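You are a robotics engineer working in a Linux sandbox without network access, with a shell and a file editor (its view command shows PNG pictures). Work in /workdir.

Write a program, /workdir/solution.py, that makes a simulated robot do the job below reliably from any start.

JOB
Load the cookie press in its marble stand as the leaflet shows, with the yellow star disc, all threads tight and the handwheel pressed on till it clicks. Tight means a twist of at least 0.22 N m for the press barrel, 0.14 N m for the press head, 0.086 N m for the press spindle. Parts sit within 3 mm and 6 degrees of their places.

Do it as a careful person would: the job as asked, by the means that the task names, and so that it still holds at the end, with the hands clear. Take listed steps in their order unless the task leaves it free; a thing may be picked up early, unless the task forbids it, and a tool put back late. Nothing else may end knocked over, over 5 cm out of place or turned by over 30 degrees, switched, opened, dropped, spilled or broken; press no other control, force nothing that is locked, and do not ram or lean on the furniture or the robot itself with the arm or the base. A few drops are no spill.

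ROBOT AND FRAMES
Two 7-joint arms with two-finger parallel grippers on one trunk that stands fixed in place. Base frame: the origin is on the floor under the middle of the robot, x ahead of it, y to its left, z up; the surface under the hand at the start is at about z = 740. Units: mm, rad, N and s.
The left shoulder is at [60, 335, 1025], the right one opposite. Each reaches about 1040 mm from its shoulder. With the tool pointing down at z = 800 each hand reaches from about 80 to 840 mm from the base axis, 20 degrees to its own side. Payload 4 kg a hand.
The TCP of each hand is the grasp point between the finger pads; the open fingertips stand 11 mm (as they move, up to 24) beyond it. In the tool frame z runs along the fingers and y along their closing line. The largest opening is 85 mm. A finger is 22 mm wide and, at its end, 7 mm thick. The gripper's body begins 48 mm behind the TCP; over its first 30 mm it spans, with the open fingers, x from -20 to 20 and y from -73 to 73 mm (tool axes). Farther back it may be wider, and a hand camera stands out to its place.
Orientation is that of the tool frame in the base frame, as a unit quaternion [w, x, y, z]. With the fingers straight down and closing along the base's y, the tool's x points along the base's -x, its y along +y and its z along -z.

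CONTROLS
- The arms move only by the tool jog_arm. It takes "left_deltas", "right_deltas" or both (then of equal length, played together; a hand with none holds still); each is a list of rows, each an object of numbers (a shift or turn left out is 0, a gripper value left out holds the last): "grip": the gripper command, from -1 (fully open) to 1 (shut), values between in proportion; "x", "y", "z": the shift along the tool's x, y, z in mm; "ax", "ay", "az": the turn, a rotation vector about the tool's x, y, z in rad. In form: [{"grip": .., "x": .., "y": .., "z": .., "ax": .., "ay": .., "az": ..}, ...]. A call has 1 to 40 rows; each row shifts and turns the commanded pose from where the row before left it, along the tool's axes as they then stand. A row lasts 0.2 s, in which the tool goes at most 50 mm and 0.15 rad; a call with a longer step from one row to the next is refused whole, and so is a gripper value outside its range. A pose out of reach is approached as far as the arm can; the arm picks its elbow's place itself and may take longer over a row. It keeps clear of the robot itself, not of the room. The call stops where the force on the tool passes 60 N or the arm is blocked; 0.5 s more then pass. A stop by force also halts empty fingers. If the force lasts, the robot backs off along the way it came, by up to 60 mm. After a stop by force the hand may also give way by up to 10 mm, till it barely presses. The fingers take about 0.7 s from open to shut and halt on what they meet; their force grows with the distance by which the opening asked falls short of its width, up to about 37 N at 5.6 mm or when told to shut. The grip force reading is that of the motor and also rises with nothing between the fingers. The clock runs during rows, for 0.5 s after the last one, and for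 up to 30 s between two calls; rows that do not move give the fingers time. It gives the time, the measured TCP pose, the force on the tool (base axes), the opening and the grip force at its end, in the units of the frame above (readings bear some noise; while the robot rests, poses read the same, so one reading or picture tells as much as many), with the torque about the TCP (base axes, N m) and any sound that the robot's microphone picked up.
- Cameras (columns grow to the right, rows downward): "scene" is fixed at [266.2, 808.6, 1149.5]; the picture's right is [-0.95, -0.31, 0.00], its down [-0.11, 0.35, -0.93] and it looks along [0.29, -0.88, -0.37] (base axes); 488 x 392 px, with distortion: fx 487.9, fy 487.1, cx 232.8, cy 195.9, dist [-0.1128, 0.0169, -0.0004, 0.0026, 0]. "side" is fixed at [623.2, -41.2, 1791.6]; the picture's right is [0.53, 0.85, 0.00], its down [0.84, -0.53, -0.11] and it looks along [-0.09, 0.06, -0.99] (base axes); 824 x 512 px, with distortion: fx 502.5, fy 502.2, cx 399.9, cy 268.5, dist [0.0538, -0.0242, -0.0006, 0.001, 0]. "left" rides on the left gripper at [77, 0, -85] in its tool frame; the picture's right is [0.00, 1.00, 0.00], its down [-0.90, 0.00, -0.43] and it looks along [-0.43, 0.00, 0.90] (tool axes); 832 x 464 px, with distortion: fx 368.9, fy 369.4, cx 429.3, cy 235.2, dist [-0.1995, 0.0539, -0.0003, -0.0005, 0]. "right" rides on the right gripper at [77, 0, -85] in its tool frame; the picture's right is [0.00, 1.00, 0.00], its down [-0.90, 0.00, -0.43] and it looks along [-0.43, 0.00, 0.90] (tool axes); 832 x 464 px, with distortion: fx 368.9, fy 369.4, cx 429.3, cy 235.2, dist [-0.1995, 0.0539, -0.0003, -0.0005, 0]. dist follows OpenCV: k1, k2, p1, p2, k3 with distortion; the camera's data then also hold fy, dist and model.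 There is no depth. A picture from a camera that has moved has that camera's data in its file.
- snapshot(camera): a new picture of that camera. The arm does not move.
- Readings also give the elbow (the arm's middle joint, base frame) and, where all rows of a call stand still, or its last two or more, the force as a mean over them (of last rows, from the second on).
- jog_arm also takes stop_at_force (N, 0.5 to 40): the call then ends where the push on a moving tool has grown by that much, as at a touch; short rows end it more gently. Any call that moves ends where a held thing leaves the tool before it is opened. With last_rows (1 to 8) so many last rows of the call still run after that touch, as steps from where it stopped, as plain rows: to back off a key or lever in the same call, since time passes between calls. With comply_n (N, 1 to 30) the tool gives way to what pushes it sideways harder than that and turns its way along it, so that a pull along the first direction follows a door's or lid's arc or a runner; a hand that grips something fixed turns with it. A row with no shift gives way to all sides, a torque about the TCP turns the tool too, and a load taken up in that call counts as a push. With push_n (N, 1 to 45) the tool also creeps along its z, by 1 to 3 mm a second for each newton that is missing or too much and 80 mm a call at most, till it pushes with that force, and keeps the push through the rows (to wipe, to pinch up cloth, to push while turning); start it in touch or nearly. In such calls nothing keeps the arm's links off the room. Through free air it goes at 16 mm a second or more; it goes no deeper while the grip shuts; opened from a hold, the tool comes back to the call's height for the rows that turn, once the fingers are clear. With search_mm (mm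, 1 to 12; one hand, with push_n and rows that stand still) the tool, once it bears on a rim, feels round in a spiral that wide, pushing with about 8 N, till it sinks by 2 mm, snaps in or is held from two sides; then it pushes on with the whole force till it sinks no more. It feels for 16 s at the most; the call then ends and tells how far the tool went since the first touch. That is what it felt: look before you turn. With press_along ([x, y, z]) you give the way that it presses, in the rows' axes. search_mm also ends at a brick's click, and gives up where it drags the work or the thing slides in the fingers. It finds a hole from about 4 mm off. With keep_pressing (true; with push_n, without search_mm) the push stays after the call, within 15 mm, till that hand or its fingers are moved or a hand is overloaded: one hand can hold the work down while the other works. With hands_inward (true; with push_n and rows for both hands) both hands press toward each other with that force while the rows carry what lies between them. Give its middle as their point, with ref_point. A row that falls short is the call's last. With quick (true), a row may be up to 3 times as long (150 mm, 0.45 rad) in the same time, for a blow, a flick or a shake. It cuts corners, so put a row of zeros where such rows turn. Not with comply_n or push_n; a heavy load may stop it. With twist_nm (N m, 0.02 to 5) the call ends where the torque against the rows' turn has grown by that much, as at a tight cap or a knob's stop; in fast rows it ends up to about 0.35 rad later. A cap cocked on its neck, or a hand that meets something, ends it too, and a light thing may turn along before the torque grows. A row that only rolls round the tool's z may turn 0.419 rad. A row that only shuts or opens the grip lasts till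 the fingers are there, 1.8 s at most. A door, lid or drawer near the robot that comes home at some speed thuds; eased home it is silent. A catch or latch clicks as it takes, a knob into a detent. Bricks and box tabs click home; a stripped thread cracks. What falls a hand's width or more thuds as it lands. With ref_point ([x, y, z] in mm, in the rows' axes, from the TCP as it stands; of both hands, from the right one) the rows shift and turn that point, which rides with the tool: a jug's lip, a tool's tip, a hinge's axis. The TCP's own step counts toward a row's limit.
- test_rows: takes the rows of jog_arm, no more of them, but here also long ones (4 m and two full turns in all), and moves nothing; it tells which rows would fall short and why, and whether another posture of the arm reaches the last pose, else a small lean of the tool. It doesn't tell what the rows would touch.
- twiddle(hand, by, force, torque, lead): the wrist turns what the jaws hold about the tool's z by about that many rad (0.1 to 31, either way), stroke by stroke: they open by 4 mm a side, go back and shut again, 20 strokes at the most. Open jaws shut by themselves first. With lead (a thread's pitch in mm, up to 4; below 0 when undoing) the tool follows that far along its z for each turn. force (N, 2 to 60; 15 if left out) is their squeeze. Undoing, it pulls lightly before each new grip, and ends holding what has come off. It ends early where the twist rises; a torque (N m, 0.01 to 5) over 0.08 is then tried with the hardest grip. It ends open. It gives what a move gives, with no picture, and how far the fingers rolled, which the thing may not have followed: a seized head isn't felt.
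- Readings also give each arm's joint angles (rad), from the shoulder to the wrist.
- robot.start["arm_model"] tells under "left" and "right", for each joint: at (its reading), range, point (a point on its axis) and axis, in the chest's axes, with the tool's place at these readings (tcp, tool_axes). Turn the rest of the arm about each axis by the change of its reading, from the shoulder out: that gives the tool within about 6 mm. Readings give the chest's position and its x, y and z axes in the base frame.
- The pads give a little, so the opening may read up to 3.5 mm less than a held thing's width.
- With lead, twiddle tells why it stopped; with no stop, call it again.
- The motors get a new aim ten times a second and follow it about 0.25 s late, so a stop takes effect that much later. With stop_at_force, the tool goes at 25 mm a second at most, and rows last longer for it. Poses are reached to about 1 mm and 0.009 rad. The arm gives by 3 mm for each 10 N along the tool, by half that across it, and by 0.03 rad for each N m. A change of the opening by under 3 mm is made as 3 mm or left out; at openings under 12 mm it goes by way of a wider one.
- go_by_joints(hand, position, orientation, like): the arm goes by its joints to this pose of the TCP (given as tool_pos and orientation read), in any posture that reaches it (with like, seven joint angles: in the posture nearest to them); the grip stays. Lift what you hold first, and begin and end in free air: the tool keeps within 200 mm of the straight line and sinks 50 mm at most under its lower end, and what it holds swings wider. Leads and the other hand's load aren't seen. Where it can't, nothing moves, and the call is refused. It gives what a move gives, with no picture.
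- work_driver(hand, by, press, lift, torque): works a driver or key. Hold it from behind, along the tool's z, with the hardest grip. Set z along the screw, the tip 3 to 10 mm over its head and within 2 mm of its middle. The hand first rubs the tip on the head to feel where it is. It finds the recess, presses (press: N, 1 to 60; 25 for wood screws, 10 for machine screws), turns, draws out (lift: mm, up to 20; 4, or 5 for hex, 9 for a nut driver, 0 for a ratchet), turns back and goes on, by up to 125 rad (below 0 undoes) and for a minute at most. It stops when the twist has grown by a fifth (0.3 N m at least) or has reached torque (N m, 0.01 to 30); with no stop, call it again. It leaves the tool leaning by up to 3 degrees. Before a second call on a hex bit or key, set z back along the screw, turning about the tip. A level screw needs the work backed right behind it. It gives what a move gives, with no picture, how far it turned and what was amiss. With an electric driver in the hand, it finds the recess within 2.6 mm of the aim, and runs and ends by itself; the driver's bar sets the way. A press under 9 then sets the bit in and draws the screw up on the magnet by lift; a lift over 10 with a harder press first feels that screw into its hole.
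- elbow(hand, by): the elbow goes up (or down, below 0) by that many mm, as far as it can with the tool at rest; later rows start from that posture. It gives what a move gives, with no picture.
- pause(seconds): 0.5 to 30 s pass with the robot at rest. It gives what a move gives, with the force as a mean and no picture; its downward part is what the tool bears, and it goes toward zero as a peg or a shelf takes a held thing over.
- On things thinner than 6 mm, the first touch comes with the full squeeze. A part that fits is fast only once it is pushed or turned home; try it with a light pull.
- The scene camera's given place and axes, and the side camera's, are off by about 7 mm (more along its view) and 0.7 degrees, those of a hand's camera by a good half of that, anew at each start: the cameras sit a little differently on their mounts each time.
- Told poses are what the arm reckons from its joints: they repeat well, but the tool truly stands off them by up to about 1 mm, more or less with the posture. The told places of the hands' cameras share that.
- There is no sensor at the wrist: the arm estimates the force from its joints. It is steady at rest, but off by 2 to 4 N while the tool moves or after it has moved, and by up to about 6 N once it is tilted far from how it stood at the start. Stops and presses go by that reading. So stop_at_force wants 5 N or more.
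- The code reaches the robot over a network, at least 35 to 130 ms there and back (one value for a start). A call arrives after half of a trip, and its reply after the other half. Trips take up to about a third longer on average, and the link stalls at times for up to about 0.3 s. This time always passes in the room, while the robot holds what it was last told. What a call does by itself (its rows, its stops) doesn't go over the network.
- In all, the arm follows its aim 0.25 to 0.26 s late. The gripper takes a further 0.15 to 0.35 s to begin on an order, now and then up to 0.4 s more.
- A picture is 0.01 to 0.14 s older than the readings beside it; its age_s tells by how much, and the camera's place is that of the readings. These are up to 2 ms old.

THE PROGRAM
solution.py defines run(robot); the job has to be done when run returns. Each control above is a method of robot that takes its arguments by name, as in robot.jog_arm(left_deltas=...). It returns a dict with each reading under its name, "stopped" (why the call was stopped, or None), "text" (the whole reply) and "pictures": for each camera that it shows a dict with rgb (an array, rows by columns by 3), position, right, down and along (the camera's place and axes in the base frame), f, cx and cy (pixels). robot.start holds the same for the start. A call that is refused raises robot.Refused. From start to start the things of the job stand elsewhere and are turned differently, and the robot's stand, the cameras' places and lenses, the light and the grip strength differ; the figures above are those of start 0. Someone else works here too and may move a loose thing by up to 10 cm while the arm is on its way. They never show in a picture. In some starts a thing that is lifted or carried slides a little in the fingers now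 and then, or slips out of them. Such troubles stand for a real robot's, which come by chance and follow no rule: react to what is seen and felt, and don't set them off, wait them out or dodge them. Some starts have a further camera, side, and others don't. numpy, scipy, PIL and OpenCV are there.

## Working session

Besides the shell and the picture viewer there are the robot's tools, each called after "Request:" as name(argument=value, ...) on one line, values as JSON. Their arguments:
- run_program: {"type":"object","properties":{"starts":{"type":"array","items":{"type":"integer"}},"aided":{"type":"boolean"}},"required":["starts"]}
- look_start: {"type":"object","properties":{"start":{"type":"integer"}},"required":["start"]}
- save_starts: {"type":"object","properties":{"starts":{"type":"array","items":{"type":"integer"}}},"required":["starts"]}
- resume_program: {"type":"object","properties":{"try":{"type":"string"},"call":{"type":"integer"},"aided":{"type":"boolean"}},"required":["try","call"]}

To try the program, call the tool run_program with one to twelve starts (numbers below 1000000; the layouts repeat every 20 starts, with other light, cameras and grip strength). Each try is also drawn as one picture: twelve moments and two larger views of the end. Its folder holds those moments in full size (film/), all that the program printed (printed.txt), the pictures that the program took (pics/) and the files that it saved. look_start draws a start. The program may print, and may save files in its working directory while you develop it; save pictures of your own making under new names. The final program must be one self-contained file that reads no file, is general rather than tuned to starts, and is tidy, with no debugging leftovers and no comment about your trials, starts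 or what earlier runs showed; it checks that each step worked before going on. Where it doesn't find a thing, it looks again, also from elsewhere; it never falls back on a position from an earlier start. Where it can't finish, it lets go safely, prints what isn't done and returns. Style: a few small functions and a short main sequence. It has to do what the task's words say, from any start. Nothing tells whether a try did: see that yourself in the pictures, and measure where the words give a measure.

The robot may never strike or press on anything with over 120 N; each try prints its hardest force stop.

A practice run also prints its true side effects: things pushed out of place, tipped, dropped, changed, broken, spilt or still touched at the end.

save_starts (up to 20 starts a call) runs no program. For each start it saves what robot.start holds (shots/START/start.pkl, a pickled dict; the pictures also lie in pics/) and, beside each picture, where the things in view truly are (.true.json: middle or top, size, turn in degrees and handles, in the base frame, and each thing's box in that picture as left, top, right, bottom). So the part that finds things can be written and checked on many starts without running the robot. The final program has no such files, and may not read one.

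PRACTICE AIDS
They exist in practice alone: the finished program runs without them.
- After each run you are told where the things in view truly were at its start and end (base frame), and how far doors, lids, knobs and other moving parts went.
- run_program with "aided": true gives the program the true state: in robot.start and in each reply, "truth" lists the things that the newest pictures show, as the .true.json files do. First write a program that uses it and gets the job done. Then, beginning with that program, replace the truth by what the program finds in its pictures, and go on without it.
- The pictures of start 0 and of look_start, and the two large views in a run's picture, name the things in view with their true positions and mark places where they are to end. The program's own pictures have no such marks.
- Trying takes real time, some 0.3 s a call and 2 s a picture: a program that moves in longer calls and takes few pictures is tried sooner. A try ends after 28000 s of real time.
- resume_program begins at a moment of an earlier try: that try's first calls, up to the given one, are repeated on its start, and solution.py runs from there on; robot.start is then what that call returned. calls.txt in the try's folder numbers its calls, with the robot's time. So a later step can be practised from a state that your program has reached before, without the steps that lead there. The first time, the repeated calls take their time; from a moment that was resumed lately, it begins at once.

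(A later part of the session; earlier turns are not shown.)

```bash
cd /workdir; cat runs/009*/printed.txt | sed "s/'size': [^]]*], //" | cut -c1-220; tail -1 runs/009*/calls.txt
```

```text
first        t498.6 [608.7 -20.3 992.4] yaw -28.6 [-0.06 -0.22] F [-0.4, -1.0, 1.6] M [0.16, 0.06, 0.1] w 23.7 50.8 j7 2.943 []
    TRUTH {'name': 'press spindle', 'centre': [609.0, -20.0, 947.0], 'yaw': -98.0, 'tilt': 0, 'foot_top_z': [900.0, 994.0]}
stroke0      t506.7 [602.7 -17.3 988.2] yaw -29.8 [ 18.91 -10.73] F [1.0, -0.5, 1.6] M [0.23, -0.06, -0.07] w 23.7 18.0 j7 2.751 []
   Mz -0.03 -0.07 -0.07 [0.271, 0.648, -0.565, 1.309, 0.499, 0.918, 2.749]
    TRUTH {'name': 'press spindle', 'centre': [609.0, -20.0, 946.0], 'yaw': -158.0, 'tilt': 0, 'foot_top_z': [899.0, 993.0]}
    TRUTH {'name': 'marble stand', 'centre': [608.0, -20.0, 756.0], 'yaw': -3.0, 'tilt': 0, 'foot_top_z': [740.0, 772.0]}
stroke1      t514.3 [602.4 -17.2 987.9] yaw -29.8 [ 18.85 -10.5 ] F [0.7, -0.7, 1.2] M [0.18, 0.27, 0.09] w 23.7 17.5 j7 2.758 []
   Mz 0.14 0.09 0.1 [0.276, 0.646, -0.553, 1.309, 0.49, 0.916, 2.758]
stroke2      t521.8 [601.6 -17.1 987.4] yaw -30.1 [ 18.91 -10.68] F [0.3, 0.2, 2.5] M [0.01, 0.09, 0.14] w 23.7 17.5 j7 2.768 []
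   Mz 0.0 0.14 -0.11 [0.283, 0.641, -0.539, 1.314, 0.478, 0.908, 2.766]
stroke3      t530.5 [600.6 -17.7 986.6] yaw -29.9 [ 18.84 -10.52] F [1.8, 0.1, 2.6] M [0.2, 0.05, -0.03] w 23.7 16.9 j7 2.754 []
   Mz -0.01 -0.03 -0.12 [0.278, 0.646, -0.553, 1.316, 0.492, 0.911, 2.754]
    TRUTH {'name': 'press spindle', 'centre': [608.0, -20.0, 944.0], 'yaw': 22.0, 'tilt': 0, 'foot_top_z': [897.0, 991.0]}
    TRUTH {'name': 'marble stand', 'centre': [608.0, -20.0, 756.0], 'yaw': -3.0, 'tilt': 0, 'foot_top_z': [740.0, 772.0]}
stroke4      t540.6 [600.6 -17.2 985.3] yaw -29.8 [ 18.78 -10.37] F [1.4, 0.7, 2.4] M [0.09, -0.03, -0.05] w 23.7 17.0 j7 2.761 []
   Mz -0.2 -0.05 0.14 [0.288, 0.642, -0.536, 1.318, 0.48, 0.909, 2.758]
stroke5      t548.1 [599.7 -17.2 984.3] yaw -29.9 [ 18.84 -10.52] F [1.1, -0.8, 0.7] M [0.13, 0.06, -0.09] w 23.7 17.3 j7 2.77 []
   Mz -0.07 -0.09 -0.07 [0.291, 0.639, -0.524, 1.323, 0.466, 0.901, 2.77]
stroke6      t557.1 [599.6 -17.2 984.3] yaw -29.8 [ 18.96 -10.53] F [1.7, 0.4, 2.6] M [0.21, 0.1, 0.13] w 23.7 17.6 j7 2.754 []
   Mz -0.08 0.13 -0.06 [0.283, 0.644, -0.541, 1.323, 0.478, 0.902, 2.758]
    TRUTH {'name': 'press spindle', 'centre': [608.0, -20.0, 942.0], 'yaw': -159.0, 'tilt': 0, 'foot_top_z': [895.0, 989.0]}
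    TRUTH {'name': 'marble stand', 'centre': [608.0, -20.0, 756.0], 'yaw': -3.0, 'tilt': 0, 'foot_top_z': [740.0, 772.0]}
SHORT [603.37 -23.31 984.42] [598.4 -23.3 983.1]
stroke7      t566.0 [601.4 -12.9 983.5] yaw -29.9 [ 18.44 -10.74] F [1.7, -1.3, 0.8] M [0.19, 0.45, -0.1] w 23.7 17.3 j7 2.779 []
   Mz 0.17 -0.1 -0.25 [0.272, 0.641, -0.536, 1.326, 0.464, 0.899, 2.777]
stroke8      t574.1 [603.5 -16.5 984. ] yaw -29.6 [ 18.84 -10.57] F [2.0, -1.2, 0.5] M [0.01, 0.18, -0.16] w 23.7 16.5 j7 2.773 []
   Mz 0.03 -0.16 -0.19 [0.295, 0.644, -0.515, 1.312, 0.461, 0.902, 2.773]
stroke9      t582.5 [603.6 -16.4 983.1] yaw -29.7 [ 18.62 -10.53] F [2.4, -1.6, 3.0] M [0.32, 0.46, -0.02] w 23.7 17.7 j7 2.782 []
   Mz -0.07 -0.02 -0.03 [0.295, 0.644, -0.51, 1.312, 0.45, 0.901, 2.782]
    TRUTH {'name': 'press spindle', 'centre': [608.0, -20.0, 940.0], 'yaw': 21.0, 'tilt': 0, 'foot_top_z': [893.0, 987.0]}
    TRUTH {'name': 'marble stand', 'centre': [608.0, -20.0, 756.0], 'yaw': -3.0, 'tilt': 0, 'foot_top_z': [740.0, 772.0]}
stroke10     t590.3 [602.1 -18.9 982.4] yaw -4.0 [21.55 -1.42] F [1.8, -2.1, 1.9] M [-0.02, 0.31, 0.05] w 23.7 17.7 j7 2.274 ['stopped in row 5 (left hand): the torque grew by the amount asked; the commanded pose is now 
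   Mz -0.23 0.05 0.06 [0.518, 0.648, -0.288, 1.25, 0.487, 0.998, 2.274]
stroke11     t596.8 [603.1 -17.4 981.6] yaw -29.9 [ 18.76 -10.83] F [0.5, -0.1, 0.0] M [0.12, -0.18, 0.0] w 23.2 17.5 j7 2.779 []
   Mz -0.06 0.0 -0.03 [0.291, 0.644, -0.515, 1.318, 0.456, 0.892, 2.779]
stroke12     t603.6 [601.3 -22.2 981.3] yaw 7.3 [21.34  2.81] F [-0.5, -1.3, 1.3] M [0.32, -0.02, 0.0] w 23.2 18.0 j7 2.079 ['stopped in row 4 (left hand): the torque grew by the amount asked; the commanded pose is now t
   Mz -0.24 0.0 -0.01 [0.6, 0.681, -0.211, 1.18, 0.485, 1.084, 2.08]
    TRUTH {'name': 'press spindle', 'centre': [608.0, -20.0, 939.0], 'yaw': -97.0, 'tilt': 0, 'foot_top_z': [892.0, 986.0]}
    TRUTH {'name': 'marble stand', 'centre': [608.0, -20.0, 756.0], 'yaw': -3.0, 'tilt': 0, 'foot_top_z': [740.0, 772.0]}
stroke13     t610.3 [603.7 -17.4 980.6] yaw -30.0 [ 18.57 -10.68] F [-0.4, -0.9, 1.0] M [0.03, -0.03, 0.05] w 23.7 16.8 j7 2.784 []
   Mz 0.04 0.05 0.0 [0.297, 0.646, -0.508, 1.318, 0.454, 0.89, 2.782]
stroke14     t618.0 [603.2 -17.4 980.1] yaw -29.9 [ 18.76 -10.83] F [-0.1, -0.4, 0.8] M [0.18, 0.08, -0.03] w 23.7 17.5 j7 2.786 []
   Mz -0.04 -0.03 -0.01 [0.302, 0.642, -0.497, 1.323, 0.445, 0.883, 2.784]
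stroke15     t625.7 [602.8 -17.3 978.9] yaw -29.8 [ 18.75 -10.92] F [0.6, 0.5, 2.0] M [0.04, 0.03, -0.27] w 23.7 17.4 j7 2.787 []
   Mz -0.02 -0.27 -0.28 [0.305, 0.641, -0.485, 1.326, 0.433, 0.878, 2.787]
    TRUTH {'name': 'press spindle', 'centre': [608.0, -20.0, 937.0], 'yaw': 83.0, 'tilt': 0, 'foot_top_z': [890.0, 984.0]}
    TRUTH {'name': 'marble stand', 'centre': [608.0, -20.0, 756.0], 'yaw': -3.0, 'tilt': 0, 'foot_top_z': [740.0, 772.0]}
stroke16     t634.5 [602.2 -17.7 978.5] yaw -29.8 [ 18.91 -10.73] F [0.4, 0.0, 2.6] M [0.27, 0.12, 0.03] w 23.7 16.7 j7 2.786 []
   Mz 0.11 0.03 -0.05 [0.311, 0.639, -0.482, 1.33, 0.433, 0.874, 2.787]
stroke17     t642.4 [601.1 -17.9 977.7] yaw -29.7 [ 18.84 -10.6 ] F [0.7, 1.4, 2.2] M [-0.17, -0.12, 0.0] w 23.7 17.7 j7 2.784 []
   Mz -0.04 0.0 0.02 [0.316, 0.639, -0.475, 1.332, 0.435, 0.873, 2.784]
    TRUTH {'name': 'press spindle', 'centre': [608.0, -20.0, 936.0], 'yaw': -37.0, 'tilt': 0, 'foot_top_z': [889.0, 983.0]}
    TRUTH {'name': 'marble stand', 'centre': [608.0, -20.0, 756.0], 'yaw': -3.0, 'tilt': 0, 'foot_top_z': [740.0, 772.0]}
stroke18     t649.9 [601.3 -17.5 977.2] yaw -30.0 [ 18.57 -10.68] F [0.7, -0.6, 0.1] M [0.1, -0.05, 0.12] w 23.7 17.3 j7 2.794 []
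   Mz 0.08 0.12 -0.07 [0.316, 0.639, -0.473, 1.333, 0.429, 0.871, 2.793]
    TRUTH {'name': 'press spindle', 'centre': [608.0, -20.0, 935.0], 'yaw': -97.0, 'tilt': 0, 'foot_top_z': [888.0, 982.0]}
    TRUTH {'name': 'marble stand', 'centre': [608.0, -20.0, 756.0], 'yaw': -3.0, 'tilt': 0, 'foot_top_z': [740.0, 772.0]}
stroke19     t658.1 [600.5 -17.5 976.7] yaw -29.9 [ 18.86 -10.85] F [2.4, 1.0, 0.3] M [0.27, 0.17, -0.08] w 23.7 16.9 j7 2.794 []
   Mz -0.11 -0.08 0.06 [0.321, 0.634, -0.463, 1.342, 0.422, 0.86, 2.793]
    TRUTH {'name': 'press spindle', 'centre': [608.0, -20.0, 935.0], 'yaw': -142.0, 'tilt': 0, 'foot_top_z': [888.0, 982.0]}
    TRUTH {'name': 'marble stand', 'centre': [608.0, -20.0, 756.0], 'yaw': -3.0, 'tilt': 0, 'foot_top_z': [740.0, 772.0]}
stroke20     t665.4 [599.2 -22.1 976. ] yaw 11.9 [21.13  4.47] F [1.0, 0.4, 0.1] M [-0.23, 0.13, -0.1] w 24.0 18.0 j7 2.014 ['stopped in row 3 (left hand): the torque grew by the amount asked; the commanded pose is now t
   Mz -0.02 -0.1 -0.1 [0.649, 0.691, -0.141, 1.168, 0.454, 1.098, 2.014]
    TRUTH {'name': 'press spindle', 'centre': [608.0, -19.0, 935.0], 'yaw': -140.0, 'tilt': 0, 'foot_top_z': [888.0, 982.0]}
    TRUTH {'name': 'marble stand', 'centre': [608.0, -20.0, 756.0], 'yaw': -3.0, 'tilt': 0, 'foot_top_z': [740.0, 772.0]}
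stroke21     t672.9 [603.4 -17.6 977.2] yaw -29.9 [ 18.83 -10.96] F [0.7, -0.2, 1.0] M [0.28, 0.06, -0.09] w 23.7 17.8 j7 2.796 []
   Mz 0.03 -0.09 -0.2 [0.312, 0.639, -0.473, 1.332, 0.426, 0.867, 2.796]
    TRUTH {'name': 'press spindle', 'centre': [608.0, -20.0, 935.0], 'yaw': -143.0, 'tilt': 0, 'foot_top_z': [888.0, 982.0]}
    TRUTH {'name': 'marble stand', 'centre': [608.0, -20.0, 756.0], 'yaw': -3.0, 'tilt': 0, 'foot_top_z': [740.0, 772.0]}
over22       t679.8 [603.1 -22.5 977.8] yaw 26.5 [19.12  9.58] F [-1.7, -0.6, 1.7] M [0.1, -0.12, -0.1] w 23.7 3.8 j7 1.812 ['stopped in row 1 (left hand): the held thing left the tool; the commanded pose is now the meas
over22       t681.2 [602.9 -22.5 977.5] yaw 22.8 [19.78  8.35] F [-0.4, -0.9, 1.4] M [0.09, 0.05, 0.03] w 32.0 0.1 j7 1.861 ['stopped in row 1 (left hand): the held thing left the tool; the commanded pose is now the meas
over22       t682.6 [602.7 -22.  977.4] yaw 19.4 [20.22  7.21] F [-0.4, -1.4, 1.4] M [0.12, 0.02, 0.07] w 23.2 46.7 j7 1.913 []
over22       t683.3 [602.5 -21.9 977.8] yaw 16.3 [20.59  6.13] F [-2.1, -0.8, 1.4] M [-0.04, -0.32, -0.01] w 23.7 3.5 j7 1.958 ['stopped in row 1 (left hand): the held thing left the tool; the commanded pose is now the m
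    TRUTH {'name': 'press spindle', 'centre': [608.0, -20.0, 935.0], 'yaw': -143.0, 'tilt': 0, 'foot_top_z': [888.0, 982.0]}
    TRUTH {'name': 'press head', 'centre': [608.0, -20.0, 893.0], 'yaw': -75.0, 'tilt': 0, 'foot_top_z': [880.0, 906.0]}
    TRUTH {'name': 'marble stand', 'centre': [608.0, -20.0, 756.0], 'yaw': -3.0, 'tilt': 0, 'foot_top_z': [740.0, 772.0]}
open         t684.5 [602.4 -21.7 977.3] yaw 16.3 [20.59  6.13] F [-1.3, -1.4, 1.2] M [0.03, -0.25, 0.03] w 31.2 0.1 j7 1.957 []
over21       t688.4 [602.9 -23.7 977.7] yaw 26.8 [19.18  9.76] F [-0.4, 1.5, 3.1] M [0.21, 0.08, -0.11] w 23.7 16.8 j7 1.803 []
over21       t689.2 [602.4 -23.9 977.3] yaw 23.3 [19.78  8.78] F [-0.6, -0.4, 2.7] M [0.38, 0.01, 0.22] w 23.2 16.3 j7 1.848 []
over21       t690.0 [602.5 -23.3 977.3] yaw 19.8 [20.27  7.52] F [-0.4, -0.1, 1.8] M [-0.13, 0.08, 0.14] w 23.2 16.9 j7 1.899 []
over21       t690.7 [602.3 -23.1 977.1] yaw 16.4 [20.59  6.15] F [0.7, 0.4, 1.2] M [0.04, 0.18, 0.06] w 23.7 17.6 j7 1.95 []
    TRUTH {'name': 'press spindle', 'centre': [609.0, -21.0, 935.0], 'yaw': -143.0, 'tilt': 0, 'foot_top_z': [888.0, 982.0]}
    TRUTH {'name': 'press head', 'centre': [608.0, -21.0, 892.0], 'yaw': -75.0, 'tilt': 0, 'foot_top_z': [879.0, 906.0]}
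    TRUTH {'name': 'marble stand', 'centre': [608.0, -20.0, 756.0], 'yaw': -3.0, 'tilt': 0, 'foot_top_z': [740.0, 772.0]}
open         t692.0 [602.5 -24.1 977.3] yaw 16.3 [20.49  6.11] F [0.5, -1.0, 1.3] M [-0.17, 0.31, -0.12] w 31.2 0.2 j7 1.953 []
over19       t694.8 [603.  -24.3 976.9] yaw 26.6 [19.    9.58] F [-0.7, 0.9, 1.0] M [-0.09, 0.01, 0.05] w 23.7 19.0 j7 1.805 []
over19       t695.6 [602.7 -23.7 977. ] yaw 23.4 [19.49  8.51] F [-0.7, 1.3, 1.9] M [-0.21, 0.09, -0.12] w 23.2 18.5 j7 1.852 []
over19       t696.3 [603.  -23.4 976.9] yaw 20.2 [20.14  7.59] F [-2.4, 0.9, 2.0] M [-0.03, -0.12, 0.25] w 23.2 18.4 j7 1.894 []
over19       t697.1 [602.6 -23.2 976.9] yaw 16.6 [20.6   6.08] F [-0.5, 1.0, 0.9] M [-0.28, -0.07, 0.23] w 23.7 19.4 j7 1.944 []
    TRUTH {'name': 'press spindle', 'centre': [609.0, -21.0, 935.0], 'yaw': -143.0, 'tilt': 0, 'foot_top_z': [888.0, 982.0]}
    TRUTH {'name': 'press head', 'centre': [609.0, -21.0, 893.0], 'yaw': -75.0, 'tilt': 0, 'foot_top_z': [880.0, 906.0]}
    TRUTH {'name': 'marble stand', 'centre': [608.0, -20.0, 756.0], 'yaw': -3.0, 'tilt': 0, 'foot_top_z': [740.0, 772.0]}
open         t698.3 [602.4 -23.3 976.8] yaw 16.2 [20.62  5.99] F [-0.6, 0.2, 0.8] M [-0.27, -0.09, -0.04] w 31.2 0.1 j7 1.951 []
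over0        t701.1 [603.1 -24.3 977.5] yaw 26.9 [19.04  9.86] F [1.6, 0.7, 2.3] M [0.05, 0.29, 0.25] w 23.7 50.6 j7 1.798 []
over0        t701.9 [602.7 -23.9 977.4] yaw 23.8 [19.64  8.85] F [-0.9, 1.1, 3.1] M [-0.2, 0.21, 0.38] w 23.2 50.7 j7 1.84 []
over0        t702.7 [602.7 -23.5 977.6] yaw 20.4 [20.1   7.71] F [-1.2, 1.9, 2.7] M [-0.26, 0.22, 0.39] w 23.2 50.6 j7 1.887 []
over0        t703.5 [602.6 -23.2 977.5] yaw 17.3 [20.63  6.54] F [0.6, 0.7, 0.3] M [0.11, 0.22, 0.33] w 23.7 50.7 j7 1.932 []
    TRUTH {'name': 'press spindle', 'centre': [609.0, -21.0, 935.0], 'yaw': -144.0, 'tilt': 0, 'foot_top_z': [888.0, 982.0]}
    TRUTH {'name': 'press head', 'centre': [609.0, -21.0, 892.0], 'yaw': -76.0, 'tilt': 0, 'foot_top_z': [879.0, 906.0]}
    TRUTH {'name': 'marble stand', 'centre': [608.0, -20.0, 756.0], 'yaw': -3.0, 'tilt': 0, 'foot_top_z': [740.0, 772.0]}
open         t704.5 [603.  -24.2 977.5] yaw 16.1 [20.73  5.99] F [0.3, 0.2, 0.3] M [0.11, -0.2, -0.25] w 31.7 0.2 j7 1.95 []
down         t720.1 [460.2 321.  776.4] yaw -0.2 [0. 0.] F [0.3, -0.5, 1.9] M [0.01, 0.09, 0.04] w 59.5 0.1 j7 2.73 []
grip         t721.8 [460.1 320.9 776.7] yaw -0.2 [-0.11 -0.11] F [0.5, -0.4, 1.6] M [-0.06, 0.13, 0.0] w 45.1 50.0 j7 2.73 []
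lift         t722.8 [460.4 320.8 796.4] yaw -0.2 [0. 0.] F [-0.9, -0.6, 0.8] M [-0.07, -0.15, -0.17] w 45.1 50.7 j7 2.749 []
    TRUTH {'name': 'press handwheel', 'centre': [459.0, 322.0, 1012.0], 'yaw': -70.0, 'tilt': 1, 'foot_top_z': [997.0, 1027.0]}
above        t729.3 [ 608.4  -22.1 1029.8] yaw -0.2 [0. 0.] F [-0.1, 0.0, 2.1] M [-0.04, -0.02, -0.14] w 45.1 50.3 j7 2.491 []
in           t734.0 [ 608.9  -21.4 1005.2] yaw -0.2 [-0.   -0.11] F [0.5, -0.1, 3.1] M [-0.05, -0.03, -0.04] w 45.1 49.8 j7 2.463 ["stopped in row 21 (left hand): the force on the tool changed by as much as was asked; th
    TRUTH {'name': 'press handwheel', 'centre': [608.0, -21.0, 987.0], 'yaw': -70.0, 'tilt': 1, 'foot_top_z': [972.0, 1002.0]}
push15       t736.2 [ 608.9  -21.5 1004.7] yaw -0.2 [ 0.23 -0.57] F [0.1, 0.7, 14.1] M [-0.06, 0.07, 0.0] w 45.1 50.5 j7 2.457 []
    TRUTH {'name': 'press handwheel', 'centre': [608.0, -21.0, 986.0], 'yaw': -70.0, 'tilt': 1, 'foot_top_z': [972.0, 1001.0]}
push25       t738.4 [ 609.   -21.4 1004.5] yaw -0.1 [ 0.57 -0.69] F [-0.3, 1.7, 24.2] M [0.04, 0.13, 0.0] w 45.1 51.0 j7 2.452 []
    TRUTH {'name': 'press handwheel', 'centre': [608.0, -21.0, 986.0], 'yaw': -70.0, 'tilt': 1, 'foot_top_z': [971.0, 1001.0]}
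push30       t740.6 [ 608.6  -21.4 1003.7] yaw 0.1 [ 0.8 -0.8] F [0.5, 3.3, 30.1] M [-0.02, 0.31, -0.12] w 45.1 50.3 j7 2.447 ['heard: snap']
    TRUTH {'name': 'press handwheel', 'centre': [608.0, -21.0, 986.0], 'yaw': -70.0, 'tilt': 1, 'foot_top_z': [971.0, 1001.0]}
push35       t742.9 [ 608.8  -21.4 1003.7] yaw 0.1 [ 1.03 -0.92] F [0.0, 3.8, 35.0] M [0.06, 0.32, -0.1] w 45.1 50.8 j7 2.443 []
    TRUTH {'name': 'press handwheel', 'centre': [608.0, -21.0, 986.0], 'yaw': -70.0, 'tilt': 0, 'foot_top_z': [971.0, 1000.0]}
push40       t745.1 [ 609.1  -21.4 1003.6] yaw 0.2 [ 1.26 -0.91] F [-0.8, 4.1, 39.6] M [0.09, 0.31, -0.06] w 45.1 50.6 j7 2.442 []
    TRUTH {'name': 'press handwheel', 'centre': [609.0, -21.0, 986.0], 'yaw': -70.0, 'tilt': 0, 'foot_top_z': [971.0, 1000.0]}
push45       t747.3 [ 609.6  -21.3 1003.6] yaw 0.2 [ 1.61 -0.91] F [-1.5, 4.8, 44.0] M [0.11, 0.28, -0.06] w 45.1 50.3 j7 2.44 []
    TRUTH {'name': 'press handwheel', 'centre': [609.0, -21.0, 986.0], 'yaw': -70.0, 'tilt': 0, 'foot_top_z': [971.0, 1000.0]}
after        t748.4 [ 609.6  -21.3 1003.6] yaw 0.2 [ 1.61 -0.91] F [-1.5, 4.5, 44.2] M [0.15, 0.26, -0.06] w 45.1 50.3 j7 2.44 []
SHORT [ 609.6  -21.3 1008.6] [ 609.7  -21.2 1003.6]
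back         t749.8 [ 609.7  -21.2 1003.6] yaw 0.2 [ 1.49 -0.91] F [-0.6, 3.2, 39.1] M [0.24, 0.33, -0.01] w 45.1 50.5 j7 2.44 []
    TRUTH {'name': 'press handwheel', 'centre': [609.0, -21.0, 986.0], 'yaw': -70.0, 'tilt': 0, 'foot_top_z': [971.0, 1000.0]}
449 749.8 s snapshot
```

```bash
cd /workdir && ls -la && cat lib0.py lib1.py exp.py vis0.py
```

```text
total 68
drwxr-xr-x  8 agent agent 4096 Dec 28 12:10 .
drwxr-xr-x 22 root  root  4096 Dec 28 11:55 ..
drwxr-xr-x  2 agent agent 4096 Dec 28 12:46 __pycache__
-rw-r--r--  1 agent agent 1735 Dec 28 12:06 cal0.py
-rw-r--r--  1 agent agent  703 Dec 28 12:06 chk.py
-rw-r--r--  1 agent agent  783 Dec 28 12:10 exp.py
-rw-r--r--  1 agent agent  853 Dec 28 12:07 fing0.py
-rw-r--r--  1 agent agent 2214 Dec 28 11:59 lib0.py
-rw-r--r--  1 agent agent 3251 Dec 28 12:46 lib1.py
drwxr-xr-x  2 agent agent 4096 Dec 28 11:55 pics
drwxr-xr-x 10 agent agent 4096 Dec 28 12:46 runs
drwxr-xr-x 22 agent agent 4096 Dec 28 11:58 shots
-rw-r--r--  1 agent agent  673 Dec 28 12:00 show.py
-rw-r--r--  1 agent agent 1591 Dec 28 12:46 solution.py
drwxr-xr-x  3 agent agent 4096 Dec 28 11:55 start0
drwxr-xr-x  2 agent agent 4096 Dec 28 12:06 tmp
-rw-r--r--  1 agent agent 2907 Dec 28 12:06 vis0.py
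import numpy as np, cv2, pickle
from scipy.spatial.transform import Rotation as Rot
CAM_POS=np.array([77.,0,-85]); 
CAM_R=np.array([[0,1,0],[-0.903,0,-0.43],[-0.43,0,0.903]]).T  # columns right, down, along in tool
def quatR(q): return Rot.from_quat([q[1],q[2],q[3],q[0]]).as_matrix()
def Rq(R):
    q=Rot.from_matrix(R).as_quat(); return [float(q[3]),float(q[0]),float(q[1]),float(q[2])]
def down(yaw=0.0):
    return Rot.from_euler('z',yaw).as_matrix()@np.diag([-1.,1,-1])
class Bot:
    def __init__(s,robot):
        s.r=robot; s.last=robot.start; s.n=0
    def pose(s,h): return np.array(s.last[h+'_tool_pos'],float),quatR(s.last[h+'_orientation'])
    def jog(s,h,rows,**k):
        s.last=s.r.jog_arm(**{h+'_deltas':rows},**k); return s.last
    def rows(s,h,p,R,step=40,astep=0.13,grip=None):
        p0,R0=s.pose(h)
        if R is None: R=R0
        p=np.array(p,float)
        rv=Rot.from_matrix(R0.T@R).as_rotvec()
        n=max(1,int(np.ceil(np.linalg.norm(p-p0)/step)),int(np.ceil(np.linalg.norm(rv)/astep)))
        rows=[];Rc=R0
        for i in range(n):
            d=Rc.T@(p-p0)/n
            r=dict(x=d[0],y=d[1],z=d[2],ax=rv[0]/n,ay=rv[1]/n,az=rv[2]/n)
            r={k:float(v) for k,v in r.items()}
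            if grip is not None: r['grip']=grip
            rows.append(r); Rc=Rc@Rot.from_rotvec(rv/n).as_matrix()
        return rows
    def move(s,h,p,R=None,step=40,astep=0.13,grip=None,**k):
        rows=s.rows(h,p,R,step,astep,grip)
        for i in range(0,len(rows),40):
            r=s.jog(h,rows[i:i+40],**k)
            if r['stopped']: print('STOPPED',r['stopped']); break
        return r
    def snap(s,c,name=None):
        r=s.r.snapshot(camera=c); p=r['pictures'][c]
        if name: pickle.dump(dict(p,pose=s.pose(c) if c in('left','right') else None,truth=r.get('truth')),open(name+'.pkl','wb'))
        return p
def cam_pose(pos,target,right_hint):
    """tool pose with camera at pos looking at target"""
    a=np.array(target,float)-pos; a/=np.linalg.norm(a)
    r=np.array(right_hint,float); r-=a*(r@a); r/=np.linalg.norm(r)
    d=np.cross(a,r)
    Rc=np.array([r,d,a]).T
    R=Rot.from_matrix(Rc@np.linalg.inv(CAM_R)).as_matrix()
    return np.array(pos)-R@CAM_POS,R
import numpy as np, cv2, pickle
from scipy.spatial.transform import Rotation as Rot
from lib0 import quatR,down,CAM_R,CAM_POS,cam_pose
np.set_printoptions(precision=2,suppress=True,linewidth=200)
def tip(w): return np.sqrt(57.15**2-(w/2-5)**2)-32.2
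def G(w): return float(np.clip(1-w/42.5,-1,1))
class Arm:
    def __init__(s,robot,h):
        s.r=robot; s.h=h; s.last=robot.start; s.sync()
    def pose(s): return np.array(s.last[s.h+'_tool_pos'],float),quatR(s.last[s.h+'_orientation'])
    def sync(s): s.p,s.R=s.pose()
    def get(s,k): return s.last[s.h+'_'+k]
    def rep(s,tag):
        p,R=s.pose(); r=s.last
        extra=[l for l in r['text'].split('\n') if not l.startswith(('time','left_','right_','chest','left j','right j'))]
        print(f"{tag:12s} t{r['time']}",p,'yaw %.1f'%np.degrees(np.arctan2(-R[0,1],R[1,1])),R[:2,2]*57.3,'F',s.get('wrist_force'),'M',s.get('moment'),'w',s.get('opening'),s.get('finger_force'),'j7',s.get('joint angles')[6],extra)
    def jog(s,rows,**k):
        s.last=s.r.jog_arm(**{s.h+'_deltas':rows},**k); return s.last
    def move(s,p=None,R=None,step=40,astep=0.13,**k):
        p=s.p if p is None else np.array(p,float); R=s.R if R is None else R
        rv=Rot.from_matrix(s.R.T@R).as_rotvec()
        n=max(1,int(np.ceil(np.linalg.norm(p-s.p)/step)),int(np.ceil(np.linalg.norm(rv)/astep)))
        rows=[];Rc=s.R
        for i in range(n):
            d=Rc.T@(p-s.p)/n
            rows.append(dict(zip(('x','y','z','ax','ay','az'),map(float,np.r_[d,rv/n]))))
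            Rc=Rc@Rot.from_rotvec(rv/n).as_matrix()
        for i in range(0,n,40):
            r=s.jog(rows[i:i+40],**k)
            if r['stopped']: break
        if r['stopped'] or 'push_n' in k:
            s.sync()
        else:
            s.p,s.R=p,R
            if np.linalg.norm(s.pose()[0]-p)>4: print('SHORT',p,s.pose()[0]); s.sync()
        return r
    def up(s,dz,**k): return s.move(s.p+[0,0,dz],**k)
    def grip(s,w): s.jog([{'grip':G(w)}])
    def pause(s,t=.5): s.last=s.r.pause(seconds=t)
    def twiddle(s,**k): s.last=s.r.twiddle(hand=s.h,**k); s.sync(); s.rep('twiddle')
    def snap(s,name,c=None):
        c=c or s.h
        r=s.r.snapshot(camera=c); p=r['pictures'][c]
        pickle.dump(dict(p,pose=s.pose(),opening=s.get('opening'),truth=r.get('truth')),open(name+'.pkl','wb'))
        return r
    def truth(s,*names):
        for c in ('side','scene'):
            r=s.r.snapshot(camera=c)
            T={t['name']:t for t in r['truth']}
            if all(n in T for n in names): break
        for n in names: print('    TRUTH',T.get(n))
        return T
def lean(yaw,tilt): return down(np.radians(yaw))@Rot.from_euler('y',-tilt,degrees=True).as_matrix()
def follow(s,poses,**k):
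    rows=[];p,R=s.p,s.R
    for q,Q in poses:
        rows.append(dict(zip(('x','y','z','ax','ay','az'),map(float,np.r_[R.T@(q-p),Rot.from_matrix(R.T@Q).as_rotvec()])))); p,R=q,Q
    r=s.jog(rows,**k)
    if r['stopped']: s.sync()
    else: s.p,s.R=p,R
    return r
def swing(s,c,ang,dz,astep=.14,**k):
    n=int(np.ceil(abs(ang)/astep)); poses=[]
    for i in range(1,n+1):
        Z=Rot.from_euler('z',ang*i/n).as_matrix()
        poses.append((np.r_[c,0]+Z@(s.p-np.r_[c,0])+[0,0,dz*i/n],Z@s.R))
    return follow(s,poses,**k)
from lib1 import *
T={'nose ring':[515,189],'star disc':[540,-284],'cocoa dough':[665,-284],'vanilla dough':[665,-364],'cherry dough':[665,-204],'press piston':[585,215],'press barrel':[655,242],'press head':[540,278],'press spindle':[607,368],'press handwheel':[459,322]}
S=np.array([608.4,-20.4]); d=lambda y:down(np.radians(y))
def pick(A,name,tipz,w,yaw,w1=0,zup=900,slow=False):
    A.grip(w+14); A.move(np.r_[T[name],zup],d(yaw)); A.move(np.r_[T[name],tipz+tip(w)+50]); A.pause(); A.snap('pre_'+name)
    A.move(np.r_[T[name],tipz+tip(w)],step=10,stop_at_force=8); A.rep('down')
    if slow: A.grip(w+3); A.rep('g')
    A.grip(w1); A.rep('grip'); A.snap('grip_'+name); A.up(20,step=10); A.rep('lift'); A.move(np.r_[T[name],zup]); A.pause(); A.snap('held_'+name); A.truth(name)
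import numpy as np, cv2, pickle
from scipy.spatial.transform import Rotation as Rot
from scipy.optimize import least_squares
from scipy.ndimage import map_coordinates
from lib0 import *
class View:
    def __init__(s,p,use_tool=False):
        s.p=p; s.rgb=p['rgb']
        s.Rc=Rot.from_matrix(np.array([p['right'],p['down'],p['along']]).T).as_matrix()
        s.t=np.array(p['position'],float)
        if use_tool:
            s.t=p['pose'][0]+s.Rc@Rot.from_matrix(CAM_R).as_matrix().T@CAM_POS
        s.img=cv2.GaussianBlur(p['rgb'].astype(np.float32),(0,0),0.7)
    def cam(s,m): return s.t+s.Rc@m[:3], s.Rc@Rot.from_rotvec(m[3:6]).as_matrix()
    def project(s,P,m):
        t,R=s.cam(m); q=(P-t)@R; p=s.p
        x,y=q[:,0]/q[:,2],q[:,1]/q[:,2]; k1,k2,p1,p2,k3=p['dist']; r2=x*x+y*y
        g=1+k1*r2+k2*r2*r2
        return np.c_[p['f']*(x*g+2*p1*x*y+p2*(r2+2*x*x))+p['cx'],p['fy']*(y*g+p1*(r2+2*y*y)+2*p2*x*y)+p['cy']]
def circle(r,z,n=60):
    a=np.arange(n)*2*np.pi/n
    return np.c_[r*np.cos(a),r*np.sin(a),np.full(n,z)],np.c_[np.cos(a),np.sin(a),0*a]
def hexagon(af,z,n=10):
    P=[];N=[]
    for k in range(6):
        a=k*np.pi/3; nn=np.array([np.cos(a),np.sin(a),0]); t=np.array([-nn[1],nn[0],0])
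        for u in np.linspace(-.85,.85,n): P.append(nn*af/2+t*u*af/2/np.sqrt(3)+[0,0,z]); N.append(nn)
    return np.array(P),np.array(N)
def edges(v,uv,nrm,rng,sign=0):
    s=np.arange(-rng,rng+.01,.5)
    pts=uv[:,None]+nrm[:,None]*s[None,:,None]
    t=np.c_[-nrm[:,1],nrm[:,0]]
    prof=0
    for o in(-1,0,1):
        q=pts+t[:,None]*o
        prof=prof+np.stack([map_coordinates(v.img[...,c],[q[...,1],q[...,0]],order=1,mode='nearest') for c in range(3)],-1)/3
    d=np.gradient(prof,axis=1)
    g=np.linalg.norm(d,axis=2)
    if sign: g=g*(np.sign(d.sum(2))==sign)
    k=np.argmax((g*np.exp(-.5*(s/rng)**2))[:,2:-2],1)+2; i=np.arange(len(k))
    a,b,c=g[i,k-1],g[i,k],g[i,k+1]
    off=s[k]+.5*np.clip(.5*(a-c)/np.minimum(a-2*b+c,-1e-6),-1,1)
    return uv+nrm*off[:,None],b
def draw(v,uv,name,sc=3,pad=30,uv2=None):
    x0,y0=np.maximum(uv.min(0)-pad,0).astype(int); x1,y1=(uv.max(0)+pad).astype(int)
    im=v.rgb[:,:,::-1]; im=np.clip(im*(230/np.percentile(im,99.5)),0,255).astype(np.uint8)[y0:y1,x0:x1]
    im=cv2.resize(im,None,fx=sc,fy=sc,interpolation=cv2.INTER_CUBIC)
    for U,c in((uv,(0,255,0)),(uv2,(0,0,255))):
        if U is not None:
            for u in U: cv2.circle(im,tuple(np.round((u-[x0,y0]+.5)*sc-.5).astype(int)),1,c,-1)
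    if name: cv2.imwrite(name,im)
    return im
def tile(ims,name,cols=4,size=450):
    out=[]
    for im in ims:
        f=size/max(im.shape[:2]); im=cv2.resize(im,None,fx=f,fy=f,interpolation=cv2.INTER_AREA); o=np.zeros((size,size,3),np.uint8); o[:im.shape[0],:im.shape[1]]=im[:size,:size]; out.append(o)
    while len(out)%cols: out.append(out[0]*0)
    cv2.imwrite(name,np.vstack([np.hstack(out[i:i+cols]) for i in range(0,len(out),cols)]))
```

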